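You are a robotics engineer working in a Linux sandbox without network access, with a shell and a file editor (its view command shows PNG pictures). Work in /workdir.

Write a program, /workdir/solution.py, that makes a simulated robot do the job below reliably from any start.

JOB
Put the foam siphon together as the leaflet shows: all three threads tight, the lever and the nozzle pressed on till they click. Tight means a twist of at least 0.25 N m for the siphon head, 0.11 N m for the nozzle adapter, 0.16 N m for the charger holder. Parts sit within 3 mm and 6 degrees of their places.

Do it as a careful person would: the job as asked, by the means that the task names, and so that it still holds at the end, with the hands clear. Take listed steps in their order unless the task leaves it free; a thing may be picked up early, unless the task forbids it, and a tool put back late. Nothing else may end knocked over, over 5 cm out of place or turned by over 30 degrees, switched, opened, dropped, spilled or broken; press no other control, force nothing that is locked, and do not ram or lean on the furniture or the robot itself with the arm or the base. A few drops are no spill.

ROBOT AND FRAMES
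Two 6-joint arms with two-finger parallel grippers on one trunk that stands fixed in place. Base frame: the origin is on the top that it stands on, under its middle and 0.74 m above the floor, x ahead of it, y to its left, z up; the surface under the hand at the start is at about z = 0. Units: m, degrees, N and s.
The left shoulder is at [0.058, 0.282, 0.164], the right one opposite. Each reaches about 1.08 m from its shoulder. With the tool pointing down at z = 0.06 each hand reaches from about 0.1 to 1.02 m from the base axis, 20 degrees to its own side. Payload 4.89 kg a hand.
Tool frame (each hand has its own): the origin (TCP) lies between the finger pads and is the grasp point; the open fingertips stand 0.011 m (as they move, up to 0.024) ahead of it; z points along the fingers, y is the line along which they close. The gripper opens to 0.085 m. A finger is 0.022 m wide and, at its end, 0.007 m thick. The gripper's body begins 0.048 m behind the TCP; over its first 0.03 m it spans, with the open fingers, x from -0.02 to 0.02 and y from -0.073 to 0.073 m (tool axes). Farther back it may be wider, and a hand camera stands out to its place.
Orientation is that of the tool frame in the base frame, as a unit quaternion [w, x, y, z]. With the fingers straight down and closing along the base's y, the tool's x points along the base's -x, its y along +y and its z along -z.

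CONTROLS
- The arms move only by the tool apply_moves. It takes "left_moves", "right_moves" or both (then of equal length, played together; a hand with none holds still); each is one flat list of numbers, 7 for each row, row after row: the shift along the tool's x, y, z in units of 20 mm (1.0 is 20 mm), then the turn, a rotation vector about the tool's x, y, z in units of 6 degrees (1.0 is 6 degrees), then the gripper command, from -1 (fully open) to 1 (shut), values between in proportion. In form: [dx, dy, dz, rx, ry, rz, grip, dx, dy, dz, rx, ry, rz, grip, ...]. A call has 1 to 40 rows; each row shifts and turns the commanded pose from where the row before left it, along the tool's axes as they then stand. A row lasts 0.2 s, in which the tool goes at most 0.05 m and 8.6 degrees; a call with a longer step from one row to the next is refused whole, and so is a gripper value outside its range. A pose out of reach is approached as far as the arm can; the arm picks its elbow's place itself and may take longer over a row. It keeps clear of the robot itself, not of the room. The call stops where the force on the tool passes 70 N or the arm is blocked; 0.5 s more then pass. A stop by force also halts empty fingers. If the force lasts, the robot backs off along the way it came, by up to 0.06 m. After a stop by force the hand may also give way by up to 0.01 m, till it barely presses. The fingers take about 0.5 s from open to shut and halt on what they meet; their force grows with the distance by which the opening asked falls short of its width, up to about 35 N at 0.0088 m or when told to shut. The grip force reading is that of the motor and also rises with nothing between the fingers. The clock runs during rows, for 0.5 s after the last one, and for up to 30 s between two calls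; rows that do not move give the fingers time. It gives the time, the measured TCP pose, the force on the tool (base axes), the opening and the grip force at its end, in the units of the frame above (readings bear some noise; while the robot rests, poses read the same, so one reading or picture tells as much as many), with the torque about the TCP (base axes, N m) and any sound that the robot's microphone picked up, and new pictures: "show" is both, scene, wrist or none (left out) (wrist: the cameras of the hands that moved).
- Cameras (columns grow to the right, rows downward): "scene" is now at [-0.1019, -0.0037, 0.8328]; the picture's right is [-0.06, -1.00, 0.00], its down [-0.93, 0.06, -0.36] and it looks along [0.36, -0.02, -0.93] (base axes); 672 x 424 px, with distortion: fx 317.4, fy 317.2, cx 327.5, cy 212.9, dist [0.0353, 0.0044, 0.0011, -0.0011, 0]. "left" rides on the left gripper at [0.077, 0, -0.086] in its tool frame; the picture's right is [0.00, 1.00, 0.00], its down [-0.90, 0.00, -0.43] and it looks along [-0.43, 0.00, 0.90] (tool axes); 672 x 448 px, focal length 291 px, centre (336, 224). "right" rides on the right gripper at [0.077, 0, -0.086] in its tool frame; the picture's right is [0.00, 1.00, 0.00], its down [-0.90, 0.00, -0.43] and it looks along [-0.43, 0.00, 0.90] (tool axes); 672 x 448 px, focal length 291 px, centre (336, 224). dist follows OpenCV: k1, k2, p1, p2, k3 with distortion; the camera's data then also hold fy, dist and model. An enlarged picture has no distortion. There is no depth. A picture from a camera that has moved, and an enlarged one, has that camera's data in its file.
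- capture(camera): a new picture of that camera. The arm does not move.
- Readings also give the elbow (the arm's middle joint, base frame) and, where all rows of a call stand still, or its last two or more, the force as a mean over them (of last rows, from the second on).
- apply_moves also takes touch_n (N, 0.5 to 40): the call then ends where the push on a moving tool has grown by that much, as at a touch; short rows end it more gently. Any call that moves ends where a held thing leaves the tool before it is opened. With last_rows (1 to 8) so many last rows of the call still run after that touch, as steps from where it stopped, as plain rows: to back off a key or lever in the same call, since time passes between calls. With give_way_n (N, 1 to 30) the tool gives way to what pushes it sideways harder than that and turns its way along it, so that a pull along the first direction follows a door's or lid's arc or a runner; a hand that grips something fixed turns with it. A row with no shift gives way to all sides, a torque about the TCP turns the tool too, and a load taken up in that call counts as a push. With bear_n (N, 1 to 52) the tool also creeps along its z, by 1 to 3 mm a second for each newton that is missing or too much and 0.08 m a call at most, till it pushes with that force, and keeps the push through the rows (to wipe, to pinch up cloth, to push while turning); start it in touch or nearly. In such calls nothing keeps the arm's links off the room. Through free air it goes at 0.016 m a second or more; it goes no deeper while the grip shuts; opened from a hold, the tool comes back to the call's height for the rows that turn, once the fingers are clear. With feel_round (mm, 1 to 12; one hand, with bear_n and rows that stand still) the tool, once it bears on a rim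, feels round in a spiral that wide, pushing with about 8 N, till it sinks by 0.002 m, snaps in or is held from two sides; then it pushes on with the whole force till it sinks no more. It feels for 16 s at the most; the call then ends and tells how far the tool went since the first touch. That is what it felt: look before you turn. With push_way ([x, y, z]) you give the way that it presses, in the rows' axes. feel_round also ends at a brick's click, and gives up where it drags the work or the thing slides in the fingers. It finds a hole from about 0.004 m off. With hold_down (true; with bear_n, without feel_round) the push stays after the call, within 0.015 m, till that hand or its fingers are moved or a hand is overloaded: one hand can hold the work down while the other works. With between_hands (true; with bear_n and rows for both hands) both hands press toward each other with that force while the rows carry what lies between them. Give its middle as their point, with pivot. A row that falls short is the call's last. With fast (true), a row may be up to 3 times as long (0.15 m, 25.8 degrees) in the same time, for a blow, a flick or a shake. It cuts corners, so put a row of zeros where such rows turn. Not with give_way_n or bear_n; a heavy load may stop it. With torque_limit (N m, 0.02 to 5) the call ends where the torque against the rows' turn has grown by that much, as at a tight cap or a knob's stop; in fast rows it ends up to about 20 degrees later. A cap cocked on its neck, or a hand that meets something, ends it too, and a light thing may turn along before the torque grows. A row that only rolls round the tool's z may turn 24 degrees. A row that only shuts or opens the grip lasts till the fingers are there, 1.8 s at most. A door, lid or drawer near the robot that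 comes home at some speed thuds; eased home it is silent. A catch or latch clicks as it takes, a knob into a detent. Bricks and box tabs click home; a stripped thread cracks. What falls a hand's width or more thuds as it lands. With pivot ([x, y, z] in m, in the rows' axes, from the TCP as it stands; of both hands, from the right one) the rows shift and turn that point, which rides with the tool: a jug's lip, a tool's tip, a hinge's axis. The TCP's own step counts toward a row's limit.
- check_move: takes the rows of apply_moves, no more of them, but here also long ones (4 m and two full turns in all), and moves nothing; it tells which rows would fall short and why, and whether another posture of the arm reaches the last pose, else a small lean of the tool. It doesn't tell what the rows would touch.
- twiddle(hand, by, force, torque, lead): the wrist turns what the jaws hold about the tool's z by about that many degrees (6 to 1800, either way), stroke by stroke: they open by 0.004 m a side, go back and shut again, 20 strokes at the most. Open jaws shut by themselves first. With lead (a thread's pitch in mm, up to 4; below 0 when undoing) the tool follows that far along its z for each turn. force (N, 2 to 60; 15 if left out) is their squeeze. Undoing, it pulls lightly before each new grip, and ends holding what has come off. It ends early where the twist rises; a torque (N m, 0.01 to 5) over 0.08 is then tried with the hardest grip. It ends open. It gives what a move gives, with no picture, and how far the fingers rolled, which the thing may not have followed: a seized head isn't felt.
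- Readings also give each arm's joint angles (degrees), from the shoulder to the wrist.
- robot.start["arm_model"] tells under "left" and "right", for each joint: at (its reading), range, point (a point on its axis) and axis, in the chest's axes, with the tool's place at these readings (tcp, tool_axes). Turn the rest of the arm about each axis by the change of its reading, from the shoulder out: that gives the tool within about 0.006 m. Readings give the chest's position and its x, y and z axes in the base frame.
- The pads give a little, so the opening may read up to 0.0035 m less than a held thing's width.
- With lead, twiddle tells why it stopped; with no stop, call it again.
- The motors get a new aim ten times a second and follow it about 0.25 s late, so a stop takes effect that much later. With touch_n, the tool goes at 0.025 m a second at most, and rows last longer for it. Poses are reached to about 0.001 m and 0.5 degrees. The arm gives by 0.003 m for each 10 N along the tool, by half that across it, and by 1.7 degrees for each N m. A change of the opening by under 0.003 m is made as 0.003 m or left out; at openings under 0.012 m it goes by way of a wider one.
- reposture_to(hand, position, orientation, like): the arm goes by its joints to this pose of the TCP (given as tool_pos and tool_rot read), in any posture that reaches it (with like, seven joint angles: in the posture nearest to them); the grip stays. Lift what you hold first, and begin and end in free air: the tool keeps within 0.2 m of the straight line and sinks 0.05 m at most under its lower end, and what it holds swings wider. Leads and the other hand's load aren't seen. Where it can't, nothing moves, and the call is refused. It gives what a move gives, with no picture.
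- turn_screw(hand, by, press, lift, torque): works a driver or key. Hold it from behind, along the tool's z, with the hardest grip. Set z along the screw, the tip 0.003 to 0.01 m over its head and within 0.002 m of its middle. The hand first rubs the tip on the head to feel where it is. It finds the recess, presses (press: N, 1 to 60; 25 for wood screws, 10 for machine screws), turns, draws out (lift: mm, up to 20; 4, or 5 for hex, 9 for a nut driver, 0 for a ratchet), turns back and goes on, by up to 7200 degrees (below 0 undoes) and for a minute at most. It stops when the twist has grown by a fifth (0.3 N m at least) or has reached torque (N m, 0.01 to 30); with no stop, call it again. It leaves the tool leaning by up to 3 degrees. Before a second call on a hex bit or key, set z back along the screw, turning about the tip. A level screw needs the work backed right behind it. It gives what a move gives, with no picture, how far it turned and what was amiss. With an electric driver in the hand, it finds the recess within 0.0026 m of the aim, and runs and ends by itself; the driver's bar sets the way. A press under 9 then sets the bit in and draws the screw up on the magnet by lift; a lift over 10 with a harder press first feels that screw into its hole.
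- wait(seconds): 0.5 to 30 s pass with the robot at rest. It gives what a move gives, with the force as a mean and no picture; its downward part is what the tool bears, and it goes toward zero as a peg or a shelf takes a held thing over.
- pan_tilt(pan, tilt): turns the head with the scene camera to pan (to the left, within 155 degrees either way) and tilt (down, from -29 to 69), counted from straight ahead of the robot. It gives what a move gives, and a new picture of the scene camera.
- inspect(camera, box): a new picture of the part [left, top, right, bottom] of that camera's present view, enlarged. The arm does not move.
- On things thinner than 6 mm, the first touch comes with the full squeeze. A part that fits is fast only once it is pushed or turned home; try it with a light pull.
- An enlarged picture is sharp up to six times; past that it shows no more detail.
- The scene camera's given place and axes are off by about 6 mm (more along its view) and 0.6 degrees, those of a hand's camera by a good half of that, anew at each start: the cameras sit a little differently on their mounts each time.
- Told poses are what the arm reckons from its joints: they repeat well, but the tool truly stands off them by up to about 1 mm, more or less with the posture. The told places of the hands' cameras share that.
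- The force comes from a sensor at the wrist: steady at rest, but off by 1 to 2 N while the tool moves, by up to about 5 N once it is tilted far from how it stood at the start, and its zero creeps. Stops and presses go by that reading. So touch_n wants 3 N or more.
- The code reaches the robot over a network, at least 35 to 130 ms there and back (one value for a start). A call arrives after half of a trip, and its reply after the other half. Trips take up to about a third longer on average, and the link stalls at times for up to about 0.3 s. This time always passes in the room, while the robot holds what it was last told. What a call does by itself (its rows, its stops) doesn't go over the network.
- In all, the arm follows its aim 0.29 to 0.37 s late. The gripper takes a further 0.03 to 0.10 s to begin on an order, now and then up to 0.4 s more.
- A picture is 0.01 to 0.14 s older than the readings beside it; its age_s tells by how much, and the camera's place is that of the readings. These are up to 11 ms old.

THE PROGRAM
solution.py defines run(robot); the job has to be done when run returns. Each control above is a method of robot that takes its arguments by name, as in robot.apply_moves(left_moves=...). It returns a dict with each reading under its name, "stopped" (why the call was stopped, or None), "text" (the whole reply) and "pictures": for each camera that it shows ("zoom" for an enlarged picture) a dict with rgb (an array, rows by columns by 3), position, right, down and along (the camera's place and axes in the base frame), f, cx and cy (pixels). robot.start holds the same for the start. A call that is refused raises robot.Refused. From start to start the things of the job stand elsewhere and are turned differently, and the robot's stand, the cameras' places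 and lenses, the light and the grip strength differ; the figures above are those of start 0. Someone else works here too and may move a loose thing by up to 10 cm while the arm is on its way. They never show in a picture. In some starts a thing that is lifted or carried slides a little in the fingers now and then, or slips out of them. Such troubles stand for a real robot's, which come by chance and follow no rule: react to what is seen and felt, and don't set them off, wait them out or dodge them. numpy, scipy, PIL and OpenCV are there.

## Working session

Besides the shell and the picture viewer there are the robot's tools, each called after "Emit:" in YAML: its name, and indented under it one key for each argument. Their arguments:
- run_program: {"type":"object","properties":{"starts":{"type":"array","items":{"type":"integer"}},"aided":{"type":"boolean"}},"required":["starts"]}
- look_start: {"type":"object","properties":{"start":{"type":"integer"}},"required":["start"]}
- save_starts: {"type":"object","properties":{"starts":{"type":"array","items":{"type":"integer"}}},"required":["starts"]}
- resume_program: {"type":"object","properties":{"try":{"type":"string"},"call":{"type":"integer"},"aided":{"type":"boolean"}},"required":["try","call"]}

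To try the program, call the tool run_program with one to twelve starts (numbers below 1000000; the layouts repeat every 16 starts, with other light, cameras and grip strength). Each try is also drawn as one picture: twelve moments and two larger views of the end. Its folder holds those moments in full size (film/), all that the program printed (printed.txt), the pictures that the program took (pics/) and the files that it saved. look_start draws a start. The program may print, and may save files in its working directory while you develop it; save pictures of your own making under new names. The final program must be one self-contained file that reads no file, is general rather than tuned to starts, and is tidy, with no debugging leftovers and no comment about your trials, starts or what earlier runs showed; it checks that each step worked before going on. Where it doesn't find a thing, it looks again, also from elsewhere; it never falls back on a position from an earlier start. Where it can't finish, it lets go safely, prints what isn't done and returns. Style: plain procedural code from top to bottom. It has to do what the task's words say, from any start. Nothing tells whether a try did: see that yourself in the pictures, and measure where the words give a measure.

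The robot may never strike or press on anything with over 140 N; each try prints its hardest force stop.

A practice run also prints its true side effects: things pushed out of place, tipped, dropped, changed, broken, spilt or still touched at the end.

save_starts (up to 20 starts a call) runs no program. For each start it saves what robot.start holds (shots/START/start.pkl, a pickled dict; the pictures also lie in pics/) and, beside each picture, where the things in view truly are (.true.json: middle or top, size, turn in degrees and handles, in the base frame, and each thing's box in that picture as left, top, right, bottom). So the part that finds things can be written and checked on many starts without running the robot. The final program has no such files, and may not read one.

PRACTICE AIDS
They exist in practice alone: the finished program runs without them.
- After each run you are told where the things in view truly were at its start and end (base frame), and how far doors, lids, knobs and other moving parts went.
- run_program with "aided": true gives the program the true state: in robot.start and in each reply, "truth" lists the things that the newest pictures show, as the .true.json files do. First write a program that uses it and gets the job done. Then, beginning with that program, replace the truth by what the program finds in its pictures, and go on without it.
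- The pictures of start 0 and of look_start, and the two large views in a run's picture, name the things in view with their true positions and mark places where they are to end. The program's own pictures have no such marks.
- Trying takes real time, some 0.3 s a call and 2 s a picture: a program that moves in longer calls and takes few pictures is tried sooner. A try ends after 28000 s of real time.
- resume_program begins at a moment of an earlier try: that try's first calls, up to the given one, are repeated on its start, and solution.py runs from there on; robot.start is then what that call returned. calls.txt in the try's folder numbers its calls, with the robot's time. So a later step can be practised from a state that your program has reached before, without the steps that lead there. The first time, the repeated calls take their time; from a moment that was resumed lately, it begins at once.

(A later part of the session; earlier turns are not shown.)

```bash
    elif place.rest > place.home and "snap" not in W.heard:
        press(name, plan)
    if place.rest > place.home:
        check_seat(plan.hand, name, place.home)
    release_bottle()


def clear_hands():
    """Let go of all that is held, safely, and take both arms out of the way."""
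    release_bottle()
    for hand in HANDS:
        if W.held[hand]:
            attempt(park, OTHER[hand])
            attempt(lay_down, hand)
    for hand in HANDS:
        attempt(park, hand)


def run(robot):
    begin(robot)
    survey()
    W.built.append("bottle")
    for name in SEATS:
        for tries in range(5):
            note("start", name, tries, save=not tries)  #D
            if attempt(add_part, name, tries > 1):
                break
            clear_hands()
        else:
            print("Not done:", ", ".join(list(SEATS)[list(SEATS).index(name):]))
            return
    clear_hands()
E
python3 - <<'E'
s=open('/workdir/dev/p3_move.py').read()
a=s.index('def travel(hand, goal):'); b=s.index('PARKED = ')
s=s[:a]+'''def reached(hand, goal):
    """Bring the tool to a pose through free air. Tells whether there was a way."""
    if room(hand, goal, W.opening[hand], obstacles(hand), load_of(hand)) < -0.002:
        return False
    for _ in range(3):
        distance, degrees = miss(W.tool[hand], goal)
        if distance < 0.002 and degrees < 1:
            return True
        route = plan_route(hand, joints_for(hand, goal))
        if route is None:
            return False
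        follow(hand, rows_along(hand, route))
        note("stopped", hand, extra(), quiet=not W.reply["stopped"])  #D
    distance, degrees = miss(W.tool[hand], goal)
    return distance < 0.003 and degrees < 1.5


def travel(hand, goal):
    if not reached(hand, goal):
        raise Trouble(f"no free way for the {hand} arm")


'''+s[b:]
s=s.replace('def plan(hand, q_goal):','def plan_route(hand, q_goal):').replace('''            return route
    raise Trouble(f"no free way for the {hand} arm")
''','''            return route
    return None
''')
s=s.replace("if not attempt(travel, hand, link_frames(hand, PARKED)[-1]):","if not reached(hand, link_frames(hand, PARKED)[-1]):")
open('/workdir/dev/p3_move.py','w').write(s)
s=open('/workdir/dev/p6_find.py').read()
s=s.replace("if attempt(travel, hand, pose):","if reached(hand, pose):").replace("and attempt(travel, hand, pose)):","and reached(hand, pose)):")
open('/workdir/dev/p6_find.py','w').write(s)
E
cat > dev/dbg.py <<'E'


# ---- development harness
import pickle, time, os, traceback
np.set_printoptions(precision=4, suppress=True, linewidth=200)
NAMES={'bottle':'siphon bottle','sieve':'infusion sieve','gasket':'head gasket','head':'siphon head','valve':'piston valve','adapter':'nozzle adapter','charger':'gas charger','holder':'charger holder','nozzle':'foam nozzle','lever':'siphon lever','black rack':'sieve rack','white rack':'charger rack','blue rack':'valve rack','leaflet':'siphon leaflet'}
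D=SimpleNamespace(n=0,truth={},views=[],t0=time.time(),last=None,log=None,part='',hist=[])
class Proxy:
    def __init__(s,r): s.r=r; s.start=r.start; s.Refused=r.Refused
    def __getattr__(s,k):
        f=getattr(s.r,k)
        def g(**a):
            D.n+=1; r=f(**a)
            for t in r.get('truth',[]) or []:
                old=D.truth.get(t['name']); D.truth[t['name']]=dict(t,call=D.n)
                n=[x for x in NAMES if NAMES[x]==t['name']]
                if old and n and n[0]!=D.part and np.linalg.norm(np.subtract(old['centre'],t['centre']))>.006: log('MOVED',n[0],old['centre'],old['call'],t['centre'],t['tilt'])
            if 'heard' in r: log('HEARD',r['heard'])
            if r.get('stopped') and 'as was asked' not in r['stopped'] and 'amount asked' not in r['stopped']: log('STOP',r['stopped'][:150])
            return r
        return g
def log(*a):
    if D.log is None: D.log=open('log.txt','a',buffering=1)
    print(f"[{D.n} {getattr(W,'reply',{}).get('clock',0):.0f}s]",*a,file=D.log)
def mm(p): return (untwist(p)*[1e3,1e3,1e3,57.3,57.3,57.3]).round(1)
def tr(n):
    t=D.truth.get(NAMES[n])
    return f"{n}:-" if t is None else f"T@{t['call']}{(np.array(t['centre'])*1000).round().astype(int)} yaw{t['yaw']:.0f} tilt{t['tilt']}"
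def me(n): return f"{(middle_of(n)*1000).round(1)} yaw{heading(W.pose[n][:3,0]):.0f} tilt{angle(W.pose[n][:3,2],UP):.0f}"
def extra(r=None):
    r=r or W.reply
    return ' | '.join(l for l in r['text'].split('\n') if not l.startswith(('left_','right_','chest','head pan','clock','left joints','right joints')))[:300]
def note(*a,views=None,quiet=False,save=False):
    if quiet: return
    if a[0]=='start': D.part=a[1]
    n=a[1] if len(a)>1 and isinstance(a[1],str) and a[1] in NAMES else ('head' if 'head' in W.built else 'bottle') if a[0]=='siphon' else None
    log(*a,*([me(n),tr(n)] if n in W.pose and views else []))
    if views: D.views.append((D.n,a[:2],dict(W.pose),list(W.built),dict(W.mount),[SimpleNamespace(**{**vars(v),'edges':{}}) for v in views]))
    if save: keep(a[1])
def keep(tag):
    take_in(W.robot.wait(seconds=0.5))
    pickle.dump((D.n,D.truth,{k:v for k,v in vars(W).items() if k not in('robot','reply')}),open(f'state_{tag}.pkl','wb')); log('saved',tag,'real',round(time.time()-D.t0))
def restore(robot,path):
    W.heard,W.holder='',None
    D.n,D.truth,w=pickle.load(open(path,'rb')); vars(W).update(w); W.robot=Proxy(robot); take_in(robot.start)
_zoom,_attempt,_run=zoom,attempt,run
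def zoom(*a):
    D.last=_zoom(*a); return D.last
def attempt(step,*a):
    try: step(*a)
    except Trouble as e:
        log('TROUBLE',step.__name__,e); print(f'[{D.n}]',e); return False
    return True
def truth_here(h,*names):
    zoom(h,moved(W.tool[h],np.array([[0,0,.02,.04]])),.01); log(*[tr(n) for n in names])
def run(robot):
    try: run1(robot) if 'run1' in globals() else _run(Proxy(robot))
    except BaseException: log(traceback.format_exc()); raise
    finally:
        for *_,vs in D.views:
            for v in vs: v.rgb=cv2.imencode('.jpg',v.rgb,[1,95])[1]
        pickle.dump(D.views,open('views.pkl','wb')); print('calls',D.n,'real',round(time.time()-D.t0))
E
cat > dev/t1.py <<'E'
def run1(robot):
    restore(robot,'/workdir/runs/035_start0/state_holder.pkl')
    for n in ('nozzle',): W.pose[n]=settled(n,W.pose[n])
    for n in ('black rack','white rack'): W.pose[n]=set_down(n,W.pose[n]) if 0 else W.pose[n]
    move_siphon(shift(*W.pose['head'][:3,3])@turn('z',-5)@shift(*-W.pose['head'][:3,3]))
    print(attempt(add_part,'nozzle',False)); clear_hands()
E
dev/build.sh dev/dbg.py dev/t1.py; python3 - <<'E'
exec(open('/workdir/dev/off.py').read())
layout(0); print(W.pose['black rack'], balls_of(['black rack'])[:3], W.pose['bottle'])
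E
```

```text
[[ 0.0016  1.      0.0001  0.2801]
 [-1.      0.0016  0.0073  0.1948]
 [ 0.0073 -0.0001  1.     -0.0008]
 [ 0.      0.      0.      1.    ]] [[0.2027 0.2769 0.0026 0.0046]
 [0.2092 0.2769 0.0026 0.0046]
 [0.2156 0.2769 0.0026 0.0046]] [[ 0.9927  0.1208 -0.0005  0.2948]
 [-0.1208  0.9927  0.0011  0.043 ]
 [ 0.0006 -0.001   1.      0.0004]
 [ 0.      0.      0.      1.    ]]
```

```bash
cd /workdir; ls dev; wc -l dev/*.py; cat dev/build.sh; cat dev/p0.py dev/p1.py
```

```text
base.py
build.sh
cache
dbg.py
geo.py
mont.py
off.py
old
old_sift.py
p0_head.py
p1_shapes.py
p2_arm.py
p3_move.py
p4_camera.py
p5_look.py
p6_find.py
p7_grasp.py
p8_build.py
t1.py
t_survey.py
    71 dev/base.py
    62 dev/dbg.py
    62 dev/geo.py
    14 dev/mont.py
    38 dev/off.py
    59 dev/old_sift.py
    95 dev/p0_head.py
   121 dev/p1_shapes.py
   106 dev/p2_arm.py
   223 dev/p3_move.py
   213 dev/p4_camera.py
   186 dev/p5_look.py
   128 dev/p6_find.py
   285 dev/p7_grasp.py
   332 dev/p8_build.py
     6 dev/t1.py
    19 dev/t_survey.py
  2020 total
#!/bin/bash
cd /workdir; cat dev/p[0-9]*.py "$@" > solution.py; python3 -m py_compile solution.pycat: dev/p0.py: No such file or directory
cat: dev/p1.py: No such file or directory
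```

```bash
cd /workdir; cat dev/p2.py dev/p3.py
```

```text
cat: dev/p2.py: No such file or directory
cat: dev/p3.py: No such file or directory
```

```bash
cd /workdir; cat dev/p0_head.py dev/p1_shapes.py dev/p2_arm.py
```

```text
"""Put the foam siphon together with two arms and their hand cameras."""
import itertools
from types import SimpleNamespace

import cv2
import numpy as np
from scipy.spatial.distance import cdist
from scipy.spatial.transform import Rotation

HANDS = ("left", "right")
SIDE = {"left": 1, "right": -1}
OTHER = {"left": "right", "right": "left"}
UP = np.array([0.0, 0.0, 1.0])
FULL_OPENING = 0.085

# All that is known at present about the robot and the things on the table.
W = SimpleNamespace()


class Trouble(Exception):
    """A step did not work out."""


def attempt(step, *arguments):
    """Try a step and tell whether it worked."""
    try:
        step(*arguments)
    except Trouble as trouble:
        print(f"{step.__name__}: {trouble}")
        return False
    return True


# ---------------------------------------------------------------- poses (4 x 4 matrices)

def turn(axis, degrees):
    c, s = np.cos(np.radians(degrees)), np.sin(np.radians(degrees))
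    i, j = {"x": (1, 2), "y": (2, 0), "z": (0, 1)}[axis]
    pose = np.eye(4)
    pose[i, i], pose[i, j], pose[j, i], pose[j, j] = c, -s, s, c
    return pose


def shift(x, y, z):
    pose = np.eye(4)
    pose[:3, 3] = x, y, z
    return pose


def twist(vector):
    """The pose for a shift (m) followed by a rotation vector (rad)."""
    pose = shift(*vector[:3])
    pose[:3, :3] = cv2.Rodrigues(np.array(vector[3:], float))[0]
    return pose


def untwist(pose):
    return np.r_[pose[:3, 3], Rotation.from_matrix(pose[:3, :3]).as_rotvec()]


def inverse(pose):
    result = np.eye(4)
    result[:3, :3] = pose[:3, :3].T
    result[:3, 3] = -pose[:3, :3].T @ pose[:3, 3]
    return result


def apply(pose, points):
    return np.asarray(points) @ pose[:3, :3].T + pose[:3, 3]


def unit(vectors):
    return vectors / (np.linalg.norm(vectors, axis=-1, keepdims=True) + 1e-12)


def angle(a, b):
    return float(np.degrees(np.arccos(np.clip(unit(a) @ unit(b), -1, 1))))


def heading(vector):
    return float(np.degrees(np.arctan2(vector[1], vector[0])))


def raised(pose, height):
    return shift(0, 0, height) @ pose


def between(a, b, share):
    """The pose that share of the straight way from a to b."""
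    return a @ twist(share * untwist(inverse(a) @ b))


DOWN = turn("y", 180)


# ---------------------------------------------------------------- shapes (dimensions in mm)

CELL = 0.0002


def lathe(profile, at=(0, 0, 0)):
    """A turned solid from the (radius, height) corners of its section, counterclockwise."""
    profile = np.array(profile, float) / 1000
    radius, low, high = profile[:, 0].max(), profile[:, 1].min(), profile[:, 1].max()
    cells = np.zeros((int((high - low) / CELL) + 5, int(radius / CELL) + 3), np.uint8)
    cv2.fillPoly(cells, [np.round((profile - (0, low)) / CELL + (0, 2)).astype(np.int32)], 1)
    return SimpleNamespace(profile=profile, pose=shift(*np.divide(at, 1000)),
                           normals=unit((np.roll(profile, -1, 0) - profile)[:, ::-1] * (1, -1)),
                           box=np.array([(-radius, -radius, low), (radius, radius, high)]),
                           cells=cv2.erode(cells, np.ones((3, 3), np.uint8)) > 0)


def block(low, high, pose=np.eye(4)):
    return SimpleNamespace(profile=None, pose=pose, box=np.array([low, high], float) / 1000)


def rod_balls(a, b, radius):
    """A rod as balls (x, y, z, radius)."""
    count = int(np.linalg.norm(np.subtract(b, a)) / (0.6 * radius)) + 2
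    return np.c_[np.linspace(a, b, count), np.full(count, radius)]


def box_balls(low, high, radius):
    """A box as balls that about fill it."""
    low, high = np.array(low, float), np.array(high, float)
    radius = min(radius, (high - low).min() / 2)
    ticks = [np.linspace(a + 0.7 * radius, b - 0.7 * radius, max(1, round((b - a) / (1.6 * radius))))
             if b - a > 2.4 * radius else [(a + b) / 2] for a, b in zip(low, high)]
    return np.array([(*point, 1.15 * radius) for point in itertools.product(*ticks)])


def moved(pose, balls):
    return np.c_[apply(pose, balls[:, :3]), balls[:, 3]]


def solid_balls(solid):
    """Balls that about fill a solid."""
    if solid.profile is None:
        low, high = solid.box
        thick = max(0.02 * (high - low).max() - (high - low).min() / 2, 0)
        return moved(solid.pose, box_balls(low - thick, high + thick, max(0.008, 0.07 * (high - low).max())))
    balls, (_, _, low), (radius, _, high) = [], *solid.box
    size = min(radius / 2.5, (high - low) / 2)
    heights = low + CELL * np.arange(len(solid.cells))
    for z in np.linspace(low + 0.9 * size, high - 0.9 * size, round((high - low) / size / 1.3)):
        ring = (np.flatnonzero(solid.cells[np.abs(heights - z) < 0.6 * size].any(0)).max() + 2) * CELL - 0.9 * size
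        phi = np.linspace(0, 2 * np.pi, max(1, int(5 * ring / size)), endpoint=False)
        balls += [(ring * np.cos(a), ring * np.sin(a), z, size) for a in phi] + [(0, 0, z, size)]
    return moved(solid.pose, np.array(balls))


def solid_corners(solid):
    if solid.profile is None:
        return list(itertools.product(*solid.box.T))
    return [(r * np.cos(a), r * np.sin(a), z) for r, z in solid.profile for a in np.radians(range(0, 360, 15))]


def shape(*solids):
    balls = np.vstack([solid_balls(solid) for solid in solids])
    corners = np.vstack([apply(solid.pose, solid_corners(solid)) for solid in solids])
    low, high = corners.min(0), corners.max(0)
    return SimpleNamespace(solids=solids, balls=balls, corners=corners, middle=(low + high) / 2, size=(high - low).max())


def cup(radius, bore, low, high, x, y):
    return lathe([(0, low), (radius, low), (radius, high), (bore, high), (bore, low + 1), (0, low + 1)], (x, y, 0))


SHAPES = {
    "bottle": shape(lathe([(0, 0), (26, 0), (29, 3), (29, 115.5), (22.5, 130), (22.5, 146), (19.9, 146), (18.9, 145),
                           (18.9, 130), (25, 115.5), (25, 4), (0, 4)])),
    "sieve": shape(lathe([(0, 0), (16, 0), (16, 24), (22, 24), (22, 26.5), (15, 26.5), (15, 36), (11.7, 36),
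                          (11.7, 2), (0, 2)])),
    "gasket": shape(lathe([(16.1, 0), (22.1, 0), (22.1, 5), (16.1, 5)])),
    "head": shape(lathe([(23, 0), (29, 0), (29, 32.3), (27.3, 34), (0, 34), (0, 28), (23, 28)]),
                  cup(11.8, 10.3, 34, 56, 15, 0), cup(7, 4.8, 34, 48, -15.3, 0), block((-6, -23.5, 34), (0, -17.5, 42))),
    "valve": shape(lathe([(0, 0), (2.2, 0), (3.5, 1.3), (3.5, 14), (6.1, 14), (6.1, 22.6), (4.7, 24), (0, 24)])),
    "adapter": shape(lathe([(8.2, 0), (9.7, 0), (10.4, 2.5), (10.4, 24), (7.7, 26), (4, 26), (4, 35), (3, 36), (0, 36),
                            (0, 22), (7.3, 22), (7.3, 1)])),
    "lever": shape(block((-8, -6.5, 0), (8, 6.5, 16)),
                   block((-8, -43, -2.1), (8, 0, 2.1), shift(0, -0.0065, 0.013) @ turn("x", 36))),
    "charger": shape(lathe([(0, 0), (4.3, 0), (4.3, 5), (8.9, 13.7), (8.9, 56), (6.7, 61.6), (3.8, 65), (0, 65)])),
    "holder": shape(lathe([(12.3, 0), (15, 0), (15, 56.8), (9.4, 60), (0, 60), (0, 56), (12.3, 56)])),
    "nozzle": shape(lathe([(4.6, 0), (7.8, 0), (7.8, 28.4), (6.5, 42), (4.4, 42)])),
    "black rack": shape(block((-85, -80, 0), (85, 80, 8)), cup(21, 18, 8, 34, 46, 42), cup(9, 4, 8, 21, -43, -48),
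                        lathe([(0, 8), (17, 8), (17, 20), (13, 20), (13, 24), (0, 24)], (45, -40, 0))),
    "white rack": shape(block((-85, -80, 0), (85, 80, 8)), cup(13, 9.5, 8, 36, 52, 44), block((-57, -57, 8), (-43, -43, 24))),
    "blue rack": shape(block((-45, -90, 0), (45, 90, 16))),
    "soda gun": shape(block((-35, -80, 16), (35, 80, 55)), block((55, -120, 0), (300, 120, 80)),
                      block((-5, 150, 0), (400, 330, 270))),
    "leaflet": shape(block((-210, 0, 0), (210, 3, 278), shift(0, -0.096, 0.003) @ turn("x", -20))),
}

PARTS = ("bottle", "sieve", "gasket", "head", "valve", "adapter", "lever", "charger", "holder", "nozzle")
ON_FOOT, ON_SIDE, ON_TOP = np.eye(4), turn("x", 90), turn("x", 180)
for name, tint, height, rests in (
        ("bottle", "red", 0.05, [ON_FOOT, ON_SIDE]),
        ("sieve", "shiny", 0.028, [ON_FOOT, turn("x", 76), ON_TOP]),
        ("gasket", "blue", 0.02, [ON_FOOT, turn("x", 28), ON_SIDE]),
        ("head", "shiny", 0.035, [ON_FOOT, ON_SIDE, turn("y", 160)]),
        ("valve", "white", 0.019, [ON_FOOT, ON_SIDE, ON_TOP]),
        ("adapter", "shiny", 0.014, [ON_SIDE, ON_FOOT]),
        ("lever", "dark", 0.01, [turn("y", 90), turn("y", -90), turn("x", 144), turn("x", -19)]),
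        ("charger", "gold", 0.03, [ON_FOOT, ON_SIDE]),
        ("holder", "dark", 0.018, [ON_SIDE, ON_FOOT, ON_TOP]),
        ("nozzle", "green", 0.01, [ON_SIDE, ON_FOOT, ON_TOP]),
        ("black rack", "black", 0.008, [ON_FOOT]),
        ("white rack", "white", 0.008, [ON_FOOT]),
        ("blue rack", "navy", 0.016, [ON_FOOT])):
    SHAPES[name].tint, SHAPES[name].height, SHAPES[name].rests = tint, height, rests

# The open finger pads in the tool frame, by which a hand's camera is set true.
PADS = shape(*[block((x, min(side * a, side * b), -26.5), (11, max(side * a, side * b), z))
               for side in (1, -1) for x, a, b, z in ((-11, 42.55, 43.8, 11), (7.5, 43.8, 48.9, 7.8))])


# ---------------------------------------------------------------- the arms

LOWEST = np.array([-165.0, -90, 8, -62, 8, -171])
HIGHEST = np.array([165.0, 105, 160, 268, 165, 171])
UPPER_ARM, FOREARM, WRIST_ASIDE, WRIST_AHEAD, WRIST_TO_TCP = 0.425, 0.392, 0.134, 0.1, 0.242


def shoulder(hand):
    return np.array([0.06, SIDE[hand] * 0.42, 0.164])


def link_frames(hand, q):
    s = SIDE[hand]
    base = shift(*shoulder(hand)) @ turn("z", -s * q[0])
    upper = base @ turn("y", q[1])
    fore = upper @ shift(0, 0, UPPER_ARM) @ turn("y", q[2])
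    wrist = fore @ shift(0, -s * WRIST_ASIDE, FOREARM) @ turn("y", -q[3])
    flange = wrist @ shift(WRIST_AHEAD, 0, 0) @ turn("x", s * (q[4] - 90))
    return base, upper, fore, wrist, flange @ shift(0, 0, -WRIST_TO_TCP) @ turn("z", s * q[5]) @ DOWN


def joints_for(hand, tool):
    """The joint angles for a pose of the tool with the elbow up, or None if it is out of reach."""
    s = SIDE[hand]
    wrist = tool[:3, 3] - WRIST_TO_TCP * tool[:3, 2] - shoulder(hand)
    reach = np.hypot(wrist[0], wrist[1])
    if reach < WRIST_ASIDE + 0.02:
        return None
    pan = (heading(wrist) + np.degrees(np.arcsin(s * WRIST_ASIDE / reach)) + 180) % 360 - 180
    local = turn("z", -pan) @ tool
    roll = np.degrees(np.arcsin(np.clip(local[1, 2], -1, 1)))
    pitch = np.degrees(np.arctan2(-local[0, 2], -local[2, 2]))
    x, _, z = apply(turn("z", -pan), wrist) - WRIST_AHEAD * turn("y", pitch)[:3, 0]
    cosine = (x * x + z * z - UPPER_ARM ** 2 - FOREARM ** 2) / (2 * UPPER_ARM * FOREARM)
    if abs(cosine) > 1:
        return None
    elbow = np.arccos(cosine)
    lift = np.degrees(np.arctan2(x, z) - np.arctan2(FOREARM * np.sin(elbow), UPPER_ARM + FOREARM * cosine))
    spin = heading((turn("x", -roll) @ turn("y", -pitch) @ local @ DOWN)[:3, 0])
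    elbow = np.degrees(elbow)
    q = np.array([-s * pan, lift, elbow, lift + elbow - pitch, 90 + s * roll, s * spin])
    return q if np.all(q > LOWEST) and np.all(q < HIGHEST) else None


def arm_rods(hand, q):
    """The links as rounded rods (both ends, radius), from the foot to the gripper's body; and the tool."""
    s = SIDE[hand]
    base, upper, fore, wrist, tool = link_frames(hand, q)
    rods = [(base, (0, 0, -0.16), (0, 0, -0.1), 0.075),
            (base, (0, 0, -0.1), (0, 0, 0.02), 0.062),
            (upper, (0, -s * 0.04, 0), (0, -s * 0.16, 0), 0.064),
            (upper, (0, -s * 0.138, 0), (0, -s * 0.138, UPPER_ARM), 0.052),
            (fore, (0, -s * 0.155, 0), (0, -s * 0.025, 0), 0.062),
            (fore, (0, -s * 0.007, 0), (0, -s * 0.007, FOREARM), 0.042),
            (wrist, (0, s * 0.147, 0), (0, s * 0.01, 0), 0.043),
            (wrist, (-0.015, 0, 0), (0.1, 0, 0), 0.043),
            (tool, (0, 0, -0.262), (0, 0, -0.105), 0.042)]
    ends = np.array([apply(frame, [a, b]) for frame, a, b, _ in rods])
    return ends, np.array([rod[3] for rod in rods]), tool


def fingertip(opening):
    """How far the fingertips stand ahead of the TCP."""
    return np.sqrt(0.0572 ** 2 - (opening / 2 - 0.005) ** 2) - 0.0325


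def hand_boxes(opening):
    """Fingers, linkage, palm and camera as boxes (low corner, high corner) in the tool frame."""
    tip, y = fingertip(opening), opening / 2
    finger = [[(-0.011, y, tip - 0.038), (0.011, y + 0.007, tip)],
              [(-0.011, y + 0.007, tip - 0.040), (0.011, y + 0.014, tip - 0.005)],
              [(-0.019, y, tip - 0.056), (0.019, y + 0.032, tip - 0.038)],
              [(-0.014, 0, -0.092), (0.014, 0.062 + 0.14 * opening, tip - 0.056)]]
    mirrored = [[(a[0], -b[1], a[2]), (b[0], -a[1], b[2])] for a, b in finger]
    return np.array(finger + mirrored + [[(-0.020, -0.043, -0.1), (0.020, 0.043, -0.048)],
                                         [(-0.038, -0.028, -0.1), (0.038, 0.028, -0.078)],
                                         [(-0.059, -0.019, -0.125), (-0.036, 0.019, -0.078)],
                                         [(0.036, -0.014, -0.122), (0.099, 0.014, -0.078)]])


def arm_balls(hand, q, opening):
    ends, radii, tool = arm_rods(hand, q)
    links = [rod_balls(a, b, radius) for (a, b), radius in zip(ends, radii)]
    return np.vstack(links + [moved(tool, box_balls(*box, 0.014)) for box in hand_boxes(opening)])


def gap_to_rods(ends, radii, balls):
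    along = ends[:, 1] - ends[:, 0]
    offset = balls[None, :, :3] - ends[:, None, 0]
    share = np.clip(np.einsum("rbi,ri->rb", offset, along) / (along ** 2).sum(1)[:, None], 0, 1)
    offset = offset - share[..., None] * along[:, None]
    return np.sqrt(np.einsum("rbi,rbi->rb", offset, offset)) - radii[:, None] - balls[:, 3]


def gap_to_boxes(boxes, tool, balls):
    local = apply(inverse(tool), balls[:, :3])[None]
    outside = np.maximum(np.maximum(boxes[:, None, 0] - local, local - boxes[:, None, 1]), 0)
    return np.sqrt(np.einsum("rbi,rbi->rb", outside, outside)) - balls[:, 3]


MAST = np.vstack([box_balls((-0.045, -0.045, 0), (0.045, 0.045, 0.1), 0.025),
                  box_balls((-0.13, -0.026, 0.09), (0.055, 0.026, 0.13), 0.013),
                  rod_balls((0, 0, 0.12), (-0.15, 0, 0.78), 0.023),
                  [(-0.14, 0, 0.82, 0.09)]])
```

```bash
cd /workdir; cat dev/p3_move.py dev/p4_camera.py
```

```text
# ---------------------------------------------------------------- moving

def take_in(reply):
    """Note the readings of a reply."""
    W.reply = reply
    W.heard += str(reply.get("heard", ""))
    for hand in HANDS:
        w, x, y, z = reply[hand + "_tool_rot"]
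        W.tool[hand] = shift(*reply[hand + "_tool_pos"])
        W.tool[hand][:3, :3] = Rotation.from_quat([x, y, z, w]).as_matrix()
        W.q[hand] = np.delete(reply[hand + "_joint angles"], 2)
        W.opening[hand] = reply[hand + "_opening"]
        if W.held[hand]:
            W.pose[W.held[hand]] = W.tool[hand] @ W.grip[hand]
    return reply


def send(hand, steps, **options):
    """Move a tool by these steps (shift and rotation vector), one row each, with its fingers as they are asked to be."""
    grip = float(np.clip(1 - 2 * W.asked[hand] / FULL_OPENING, -1, 1))
    rows = [[*(step[:3] / 0.02), *(np.degrees(step[3:]) / 6), grip] for step in steps]
    reply = take_in(W.robot.apply_moves(**{hand + "_moves": np.ravel(rows).tolist()}, **options))
    if W.held[hand] and "left the tool" in (reply["stopped"] or ""):
        check_load(hand)
    return reply


def play(hand, poses, rest=2, **options):
    """Take the tool through these poses, and then let it rest for some rows."""
    steps = [untwist(inverse(a) @ b) for a, b in zip([W.tool[hand]] + poses, poses)]
    return send(hand, steps + [np.zeros(6)] * rest, **options)


def line(start, goal, step=0.04, degrees=8.0):
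    """Poses on the straight way to a goal."""
    way = untwist(inverse(start) @ goal)
    count = int(max(np.linalg.norm(way[:3]) / step, np.degrees(np.linalg.norm(way[3:])) / degrees)) + 1
    return [start @ twist(way * (i + 1) / count) for i in range(count)]


def follow(hand, poses, **options):
    """Play any number of poses. Tells whether the arm was stopped on the way."""
    while len(poses) > 38:
        if play(hand, poses[:38], 1, **options)["stopped"]:
            return True
        poses = line(W.tool[hand], poses[38]) + poses[39:]
    return bool(play(hand, poses, **options)["stopped"])


def straight(hand, goal, step=0.03, **options):
    return follow(hand, line(W.tool[hand], goal, step), **options)


def set_fingers(hand, opening):
    W.asked[hand] = opening
    return play(hand, [])


def miss(a, b):
    """How far two poses are apart, in m and in degrees."""
    way = untwist(inverse(a) @ b)
    return np.linalg.norm(way[:3]), np.degrees(np.linalg.norm(way[3:]))


def obstacles(hand, leave_out=(), other_q=None):
    """All that this hand must not meet, as balls."""
    other = OTHER[hand]
    things = balls_of(name for name in W.pose if name != W.held[hand] and name not in leave_out)
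    arm = arm_balls(other, W.q[other] if other_q is None else other_q, W.opening[other])
    arm[:, 3] += np.where(arm[:, 3] > 0.03, ARM_MARGIN, ROBOT_MARGIN)
    return np.vstack([MAST + (0, 0, 0, ROBOT_MARGIN), arm, things[np.abs(things[:, 2] - PLATE / 2) > 1e-4]])


def clearance(hand, q, opening, balls, load=None):
    """The least gap between the arm, with the load in its hand, and the balls, the table and itself."""
    ends, radii, tool = arm_rods(hand, q)
    boxes = hand_boxes(opening)
    near = balls[np.linalg.norm(balls[:, :3] - tool[:3, 3], axis=1) < 0.22]
    own = np.vstack([rod_balls(*ends[i], radii[i] + ROBOT_MARGIN) for i in (0, 1, 2, 3, 5)])
    inner = np.vstack([rod_balls(*ends[i], radii[i] + ROBOT_MARGIN) for i in (0, 1, 2, 3)])
    lowest = tool[2, 3] + np.minimum(boxes[:, 0] * tool[2, :3], boxes[:, 1] * tool[2, :3]).sum(1)
    gaps = [gap_to_rods(ends[2:], radii[2:], balls).min(),
            gap_to_boxes(boxes, tool, np.vstack([near, own])).min(),
            gap_to_rods(ends[7:], radii[7:], inner).min(),
            (ends[5:, :, 2].min(1) - radii[5:]).min() - PLATE, (lowest - FLOORS).min()]
    if load is not None:
        load = moved(tool, load)
        near = np.vstack([near, own])
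        gaps += [(cdist(load[:, :3], near[:, :3]) - load[:, 3:] - near[:, 3]).min(), (load[:, 2] - load[:, 3]).min()]
    return min(gaps)


def room(hand, tool, opening, balls, load=None):
    """The clearance at a pose of the tool; far below zero if it is out of reach."""
    q = joints_for(hand, tool)
    return -1.0 if q is None else clearance(hand, q, opening, balls, load)


def load_of(hand):
    return moved(W.grip[hand], SHAPES[W.held[hand]].balls) if W.held[hand] else None


def joint_line(a, b):
    count = int(np.abs((b - a) * (1, 1, 1, 1, 1, 0.7)).max() / 4) + 1
    return [a + (b - a) * (i + 1) / count for i in range(count)]


def tool_line(hand, a, b):
    """Joint angles along a straight way of the tool, or None if the arm cannot follow it."""
    way = [joints_for(hand, pose) for pose in [a] + line(a, b, 0.02, 6)]
    if any(q is None for q in way) or np.abs(np.diff(way, axis=0)).max() > 25:
        return None
    return way[1:]


def travel_height():
    """A height for the TCP at which a hand and its load pass over the siphon, wherever that stands."""
    return max(0.27, balls_of(W.built)[:, 2].max(initial=0) + 0.085)


def routes(hand, q_goal):
    """Ways to a posture, the plain ones first."""
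    q_start, start, goal = W.q[hand], W.tool[hand], link_frames(hand, q_goal)[-1]
    distance, degrees = miss(start, goal)
    if distance < 0.12 and degrees < 100:
        yield tool_line(hand, start, goal)
    for height in travel_height() + np.array([0, 0.06, 0.12, 0.18]):
        above_start, above_goal = (raised(pose, max(0, height - pose[2, 3])) for pose in (start, goal))
        rise, sink = tool_line(hand, start, above_start), tool_line(hand, goal, above_goal)
        if rise and sink:
            yield rise + joint_line(rise[-1], sink[-1]) + sink[-2::-1] + [q_goal]
    ends = []
    for pose, q in ((start, q_start), (goal, q_goal)):
        ways = [tool_line(hand, pose, raised(pose @ shift(0, 0, -back), up))
                for back, up in itertools.product((0, 0.05, 0.1), (0.03, 0.1, 0.2, 0.3))]
        ends.append([[q]] + [[q] + way for way in ways if way])
    for _ in range(150):
        rise, sink = (ways[W.dice.integers(len(ways))] for ways in ends)
        via = (rise[-1] + sink[-1]) / 2 + W.dice.normal(0, 1, 6) * (15, 15, 20, 20, 15, 30) - (0, 5, 10, 10, 0, 0)
        via = np.clip(via, LOWEST, HIGHEST)
        yield rise + joint_line(rise[-1], via) + joint_line(via, sink[-1]) + sink[::-1]


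def plan_route(hand, q_goal):
    """The first route that keeps well clear of everything; near its ends it may be as close as they are."""
    balls, load = obstacles(hand), load_of(hand)
    ends = np.array([W.tool[hand][:3, 3], link_frames(hand, q_goal)[-1][:3, 3]])
    at_ends = np.array([clearance(hand, q, W.opening[hand], balls, load) for q in (W.q[hand], q_goal)])

    def is_clear(q):
        away = np.linalg.norm(ends - link_frames(hand, q)[-1][:3, 3], axis=1)
        needed = min(0.015, (np.minimum(at_ends, 0.006) - 0.002 + 0.05 * away).min())
        return clearance(hand, q, W.opening[hand], balls, load) > needed

    for route in routes(hand, q_goal):
        if route and all(is_clear(route[i]) for i in W.dice.permutation(len(route))):
            return route
    return None


def rows_along(hand, route):
    """As few poses as the limits of a row allow, along a route."""
    fine, last = [], W.q[hand]
    for q in route:
        fine += [link_frames(hand, last + (q - last) * share)[-1] for share in (0.25, 0.5, 0.75, 1)]
        last = q
    poses, anchor = [], W.tool[hand]
    for pose, following in zip(fine, fine[1:]):
        distance, degrees = miss(anchor, following)
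        if distance > 0.045 or degrees > 8.2:
            poses += line(anchor, pose, 0.048, 8.4)
            anchor = pose
    return poses + line(anchor, fine[-1], 0.048, 8.4)


def reached(hand, goal):
    """Bring the tool to a pose through free air. Tells whether there was a way."""
    if room(hand, goal, W.opening[hand], obstacles(hand), load_of(hand)) < -0.002:
        return False
    for _ in range(3):
        distance, degrees = miss(W.tool[hand], goal)
        if distance < 0.002 and degrees < 1:
            return True
        route = plan_route(hand, joints_for(hand, goal))
        if route is None:
            return False
        follow(hand, rows_along(hand, route))
        note("stopped", hand, extra(), quiet=not W.reply["stopped"])  #D
    distance, degrees = miss(W.tool[hand], goal)
    return distance < 0.003 and degrees < 1.5


def travel(hand, goal):
    if not reached(hand, goal):
        raise Trouble(f"no free way for the {hand} arm")


PARKED = np.array([-115.0, -2, 90, 88, 90, 0])
ROBOT_MARGIN = 0.008
ARM_MARGIN = 0.024
PLATE = 0.008
FLOORS = np.array([-0.006, -0.006, PLATE, PLATE] * 2 + [PLATE] * 4)


def park(hand):
    """Swing an arm out of the way, after the other one if that is in its way."""
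    if not reached(hand, link_frames(hand, PARKED)[-1]):
        for arm in (OTHER[hand], hand):
            travel(arm, link_frames(arm, PARKED)[-1])


def begin(robot):
    W.robot, W.dice = robot, np.random.default_rng(0)
    W.tool, W.q, W.opening, W.grip, W.pose, W.table_colour = {}, {}, {}, {}, {}, {}
    W.built, W.heard, W.holder = [], "", None
    W.held = dict.fromkeys(HANDS)
    W.asked = dict.fromkeys(HANDS, FULL_OPENING)
    take_in(robot.start)
    W.lens = robot.start["pictures"]
    W.told_mount = {hand: inverse(W.tool[hand]) @ told_camera(W.lens[hand]) for hand in HANDS}
    W.mount = dict(W.told_mount)


# ---------------------------------------------------------------- pictures, and fitting shapes to them

def told_camera(picture):
    told = shift(*picture["position"])
    axes = np.array([picture["right"], picture["down"], picture["along"]], float).T
    told[:3, :3] = Rotation.from_matrix(axes).as_matrix()
    return told


def make_view(hand, picture):
    """A picture with the pose of the tool, and with the parts of the robot that may hide things in it."""
    ends, radii, _ = arm_rods(hand, W.q[hand])
    robot = [rod_balls(a, b, radius) for (a, b), radius in zip(ends[:4], radii)]
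    robot += [MAST, arm_balls(OTHER[hand], W.q[OTHER[hand]], W.opening[OTHER[hand]])]
    return SimpleNamespace(hand=hand, tool=told_camera(picture) @ inverse(W.told_mount[hand]), opening=W.opening[hand],
                           rgb=np.array(picture["rgb"], np.uint8), f=picture["f"], robot=np.vstack(robot),
                           middle=np.array([picture["cx"], picture["cy"]]) - 0.5, edges={})


def camera_of(view):
    return view.tool @ W.mount[view.hand]


def project(view, points):
    local = apply(inverse(camera_of(view)), points)
    return view.middle + view.f * local[..., :2] / np.maximum(local[..., 2:], 1e-3)


def in_frame(view, pixels, border=3):
    return np.all((pixels > border) & (pixels < np.array(view.rgb.shape[1::-1]) - 1 - border), axis=-1)


def sample(image, pixels):
    """The picture's values at a table (rows by columns) of places."""
    return cv2.remap(image, pixels.astype(np.float32), None, cv2.INTER_LINEAR, borderMode=cv2.BORDER_REPLICATE)


def solid_outline(solid, eye, spacing):
    """Points, directions and weights of the lines that a solid shows to an eye, all in the solid's frame."""
    lines, rings = [], []
    if solid.profile is None:
        sides = np.array([eye < solid.box[0], eye > solid.box[1]])
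        for k, a, b in itertools.product(range(3), (0, 1), (0, 1)):
            i, j = (k + 1) % 3, (k + 2) % 3
            ends = solid.box.copy()
            ends[:, i], ends[:, j] = solid.box[a, i], solid.box[b, j]
            if sides[a, i] or sides[b, j]:
                lines.append((*ends, 0.5 if sides[a, i] and sides[b, j] else 1))
    else:
        corners, normals = solid.profile, solid.normals
        bearing, reach = np.arctan2(eye[1], eye[0]), np.hypot(eye[0], eye[1])
        for (r, z), (r2, z2), normal, before in zip(corners, np.roll(corners, -1, 0), normals, np.roll(normals, 1, 0)):
            cosine = (normal @ (r, z - eye[2])) / (normal[0] * reach + 1e-12)
            for phi in bearing + np.arccos(cosine) * np.array([1, -1]) if abs(cosine) < 1 and r + r2 else ():
                u = np.array([np.cos(phi), np.sin(phi)])
                lines.append((np.r_[r * u, z], np.r_[r2 * u, z2], 1))
            phi = bearing + np.linspace(0, 2 * np.pi, int(2 * np.pi * r / spacing), endpoint=False)
            toward = np.c_[reach * np.cos(phi - bearing) - r, np.full(len(phi), eye[2] - z)]
            facing = (toward @ normal > 0).astype(int) + (toward @ before > 0)
            weight = np.where(facing == 1, 1.0, np.where(facing == 2, 0.5 * (normal @ before < 0.85), 0))
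            rings.append(np.c_[r * np.cos(phi), r * np.sin(phi), 0 * phi + z, -np.sin(phi), np.cos(phi), 0 * phi, weight])
    for a, b, weight in lines:
        count = round(np.linalg.norm(b - a) / spacing)
        shares = (np.arange(count)[:, None] + 0.5) / max(count, 1)
        rings.append(np.c_[a + shares * (b - a), np.tile([*unit(b - a), weight], (count, 1))])
    rows = np.vstack(rings)
    return rows[rows[:, 6] > 0]


def behind_boxes(boxes, points, eye):
    way = (eye - points + 1e-9)[:, None, None, :]
    shares = (boxes[None] - points[:, None, None, :]) / way
    enter, leave = shares.min(2).max(2), shares.max(2).min(2)
    return ((enter < leave) & (leave > 0) & (enter < 1)).any(1)


def behind_balls(balls, points, eye):
    away, ranges = np.linalg.norm(balls[:, :3] - eye, axis=1), np.linalg.norm(points - eye, axis=1)
    toward, sights = (balls[:, :3] - eye) / away[:, None], (points - eye) / ranges[:, None]
    width = np.arcsin(np.minimum(balls[:, 3] / away, 1))
    middle = unit(sights.sum(0))
    near = toward @ middle > np.cos(width + np.arccos((sights @ middle).min(initial=1)))
    return ((sights @ toward[near].T > np.cos(width[near])) & ((away + balls[:, 3])[near] < ranges[:, None])).any(1)


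SIGHT_STEPS = np.r_[np.arange(0.0005, 0.03, 0.001), np.arange(0.03, 0.09, 0.002)][:, None, None]


def behind_solid(solid, points, eye):
    if solid.profile is None:
        return behind_boxes(solid.box[None] + np.array([[0.0002], [-0.0002]]), points, eye)
    ray = (points + SIGHT_STEPS * unit(eye - points)) / CELL
    rows = np.clip(ray[..., 2] - solid.box[0, 2] / CELL + 2.5, 0, solid.cells.shape[0] - 1).astype(int)
    columns = np.minimum(np.hypot(ray[..., 0], ray[..., 1]) + 0.5, solid.cells.shape[1] - 1).astype(int)
    return solid.cells[rows, columns].any(0)


def outline(shape, pose, view, spacing, blockers=None):
    """The lines of a shape that a view should show: points and directions in the shape's frame, and weights."""
    camera = camera_of(view)[:3, 3]
    eye = apply(inverse(pose), camera)
    rows = []
    for solid in shape.solids:
        part = solid_outline(solid, apply(inverse(solid.pose), eye), spacing)
        rows.append(np.c_[apply(solid.pose, part[:, :3]), part[:, 3:6] @ solid.pose[:3, :3].T, part[:, 6]])
    rows = np.vstack(rows)
    rows = rows[in_frame(view, project(view, apply(pose, rows[:, :3])))]
    for solid in shape.solids:
        to_solid = inverse(solid.pose)
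        rows = rows[~behind_solid(solid, apply(to_solid, rows[:, :3]), apply(to_solid, eye))]
    if blockers is not None:
        points, to_tool = apply(pose, rows[:, :3]), inverse(view.tool)
        hidden = behind_boxes(hand_boxes(view.opening)[:-1], apply(to_tool, points), apply(to_tool, camera))
        rows = rows[~hidden & ~behind_balls(np.vstack([blockers, view.robot]), points, camera)]
    return rows[:, :3], rows[:, 3:6], rows[:, 6]


def pixels_and_normals(view, pose, points, directions):
    pixels = project(view, apply(pose, points))
    along = unit(project(view, apply(pose, points + 1e-4 * directions)) - pixels)
    return pixels, along[:, ::-1] * (1, -1)


def find_edges(view, pixels, normals, reach):
    """For each point, how far along its normal the nearest clear edge lies (pixels), and how clear it is."""
    blur = 1.5 if view.f > 600 else 0.7
    if "smooth" not in view.edges:
        view.edges["smooth"] = cv2.GaussianBlur(view.rgb.astype(np.float32), (0, 0), blur)
    steps = np.arange(-np.ceil(reach) - 3, np.ceil(reach) + 4)
    across = pixels[:, None] + steps[:, None] * normals[:, None]
    along = blur * normals[:, None, ::-1] * (1, -1)
    profile = sum(sample(view.edges["smooth"], across + k * along) for k in (-2, -1, 0, 1, 2)) / 5
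    slope = np.linalg.norm(profile[:, 2:] - profile[:, :-2], axis=2) / 2
    before, here, after = slope[:, :-2], slope[:, 1:-1], slope[:, 2:]
    offsets = steps[2:-2] + np.clip(0.5 * (before - after) / (before - 2 * here + after - 1e-6), -0.5, 0.5)
    clear = ((here >= before) & (here > after)) * here ** 2 / (here ** 2 + (5 / blur) ** 2)
    best = np.argmax(clear * here ** 0.25 * np.exp(-2 * (offsets / reach) ** 2), axis=1)
    rows = np.arange(len(pixels))
    return offsets[rows, best], clear[rows, best]


def fit(shape, pose, views, spread, reaches=(0.002, 0.0012, 0.0007, 0.0004), blockers=None, spacing=0.0012):
    """Move a shape till its lines lie on the pictures' edges. Gives the pose and the share of lines that do.

    The pose may stray from the given one by about spread (three shifts, three turns in degrees, in its own axes).
    """
    spread = np.array(spread) * (1, 1, 1, np.pi / 180, np.pi / 180, np.pi / 180)
    expected, agreement = pose, 0.0
    for reach in reaches:
        outlines = [outline(shape, pose, view, spacing, blockers) for view in views]
        for _ in range(3):
            matrix, pull, agreed, total = np.diag(spread ** -2), untwist(inverse(pose) @ expected) / spread ** 2, 0, 1e-9
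            for view, (points, directions, weights) in zip(views, outlines):
                if len(points) < 5:
                    continue
                camera = camera_of(view)
                local = apply(inverse(camera) @ pose, points)
                pixels, normals = pixels_and_normals(view, pose, points, directions)
                window = max(reach * view.f / np.median(local[:, 2]), 1.5)
                offsets, clear = find_edges(view, pixels, normals, window)
                push = np.c_[normals, -(normals * local[:, :2]).sum(1) / local[:, 2]] * view.f / local[:, 2:]
                push = push @ camera[:3, :3].T @ pose[:3, :3]
                rates = np.c_[push, np.cross(points, push)]
                agrees = weights * clear / (1 + (1.6 * offsets / window) ** 4)
                trust = agrees * 6 / window ** 2 * min(1, 60 / len(points))
                matrix, pull = matrix + (rates.T * trust) @ rates, pull + (rates.T * trust) @ offsets
                agreed, total = agreed + agrees.sum(), total + weights.sum()
            pose, agreement = pose @ twist(np.linalg.solve(matrix, pull)), agreed / total
    return pose, agreement


def edge_map(view, level):
    """Where a picture, halved so many times, has edges, and their direction (as a doubled angle)."""
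    if level not in view.edges:
        image = view.rgb.astype(np.float32)
        for _ in range(level):
            image = cv2.pyrDown(image)
        image = cv2.GaussianBlur(image, (0, 0), 0.7)
        dx, dy = (cv2.Sobel(image, -1, i, 1 - i, scale=1 / 8) for i in (1, 0))
        xx, yy, xy = (dx * dx).sum(2), (dy * dy).sum(2), (dx * dy).sum(2)
        scale = xx + yy + 30 + 0.5 * cv2.GaussianBlur(xx + yy, (0, 0), 1.5)
        view.edges[level] = np.dstack([xx - yy, 2 * xy]) / scale[..., None]
    return view.edges[level]


def grid(step, x, y, z=0.0):
    """Shifts in steps of this size, up to x, y and z either way."""
    ticks = [step * np.arange(-round(size / step), round(size / step) + 1) for size in (x, y, z)]
    return np.array(list(itertools.product(*ticks)))


def search(shape, pose, views, shifts, step, blockers=None, tint=None):
    """The shift (base frame) that brings a shape's lines best onto edges, and its body onto a tint. With its score."""
    def shifted_pixels(view, points):
        camera = camera_of(view)
        local = apply(inverse(camera) @ pose, points).astype(np.float32) + (shifts @ camera[:3, :3]).astype(np.float32)[:, None]
        return view.middle.astype(np.float32) + np.float32(view.f) * local[..., :2] / local[..., 2:]

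    edges, tinted, total = np.zeros(len(shifts)), 0, 20
    for view in views:
        points, directions, weights = outline(shape, pose, view, max(2 * step, shape.size / 25), blockers)
        if len(points) < 5:
            continue
        _, normals = pixels_and_normals(view, pose, points, directions)
        scale = view.f / apply(inverse(camera_of(view)) @ pose, shape.middle)[2]
        level = int(np.clip(np.round(np.log2(0.8 * step * abs(scale))), 0, 4))
        doubled = np.c_[normals[:, 0] ** 2 - normals[:, 1] ** 2, 2 * normals[:, 0] * normals[:, 1]] * weights[:, None]
        found = sample(edge_map(view, level), shifted_pixels(view, points) / 2 ** level)
        edges, total = edges + found.reshape(len(shifts), -1) @ doubled.ravel().astype(np.float32), total + weights.sum()
        if tint:
            tinted = tinted + sample(tint_map(view, tint), shifted_pixels(view, shape.balls[:, :3])).mean(1)
    scores = edges / total + 0.4 * tinted / len(views)
    return shift(*shifts[np.argmax(scores)]) @ pose, scores.max()
```

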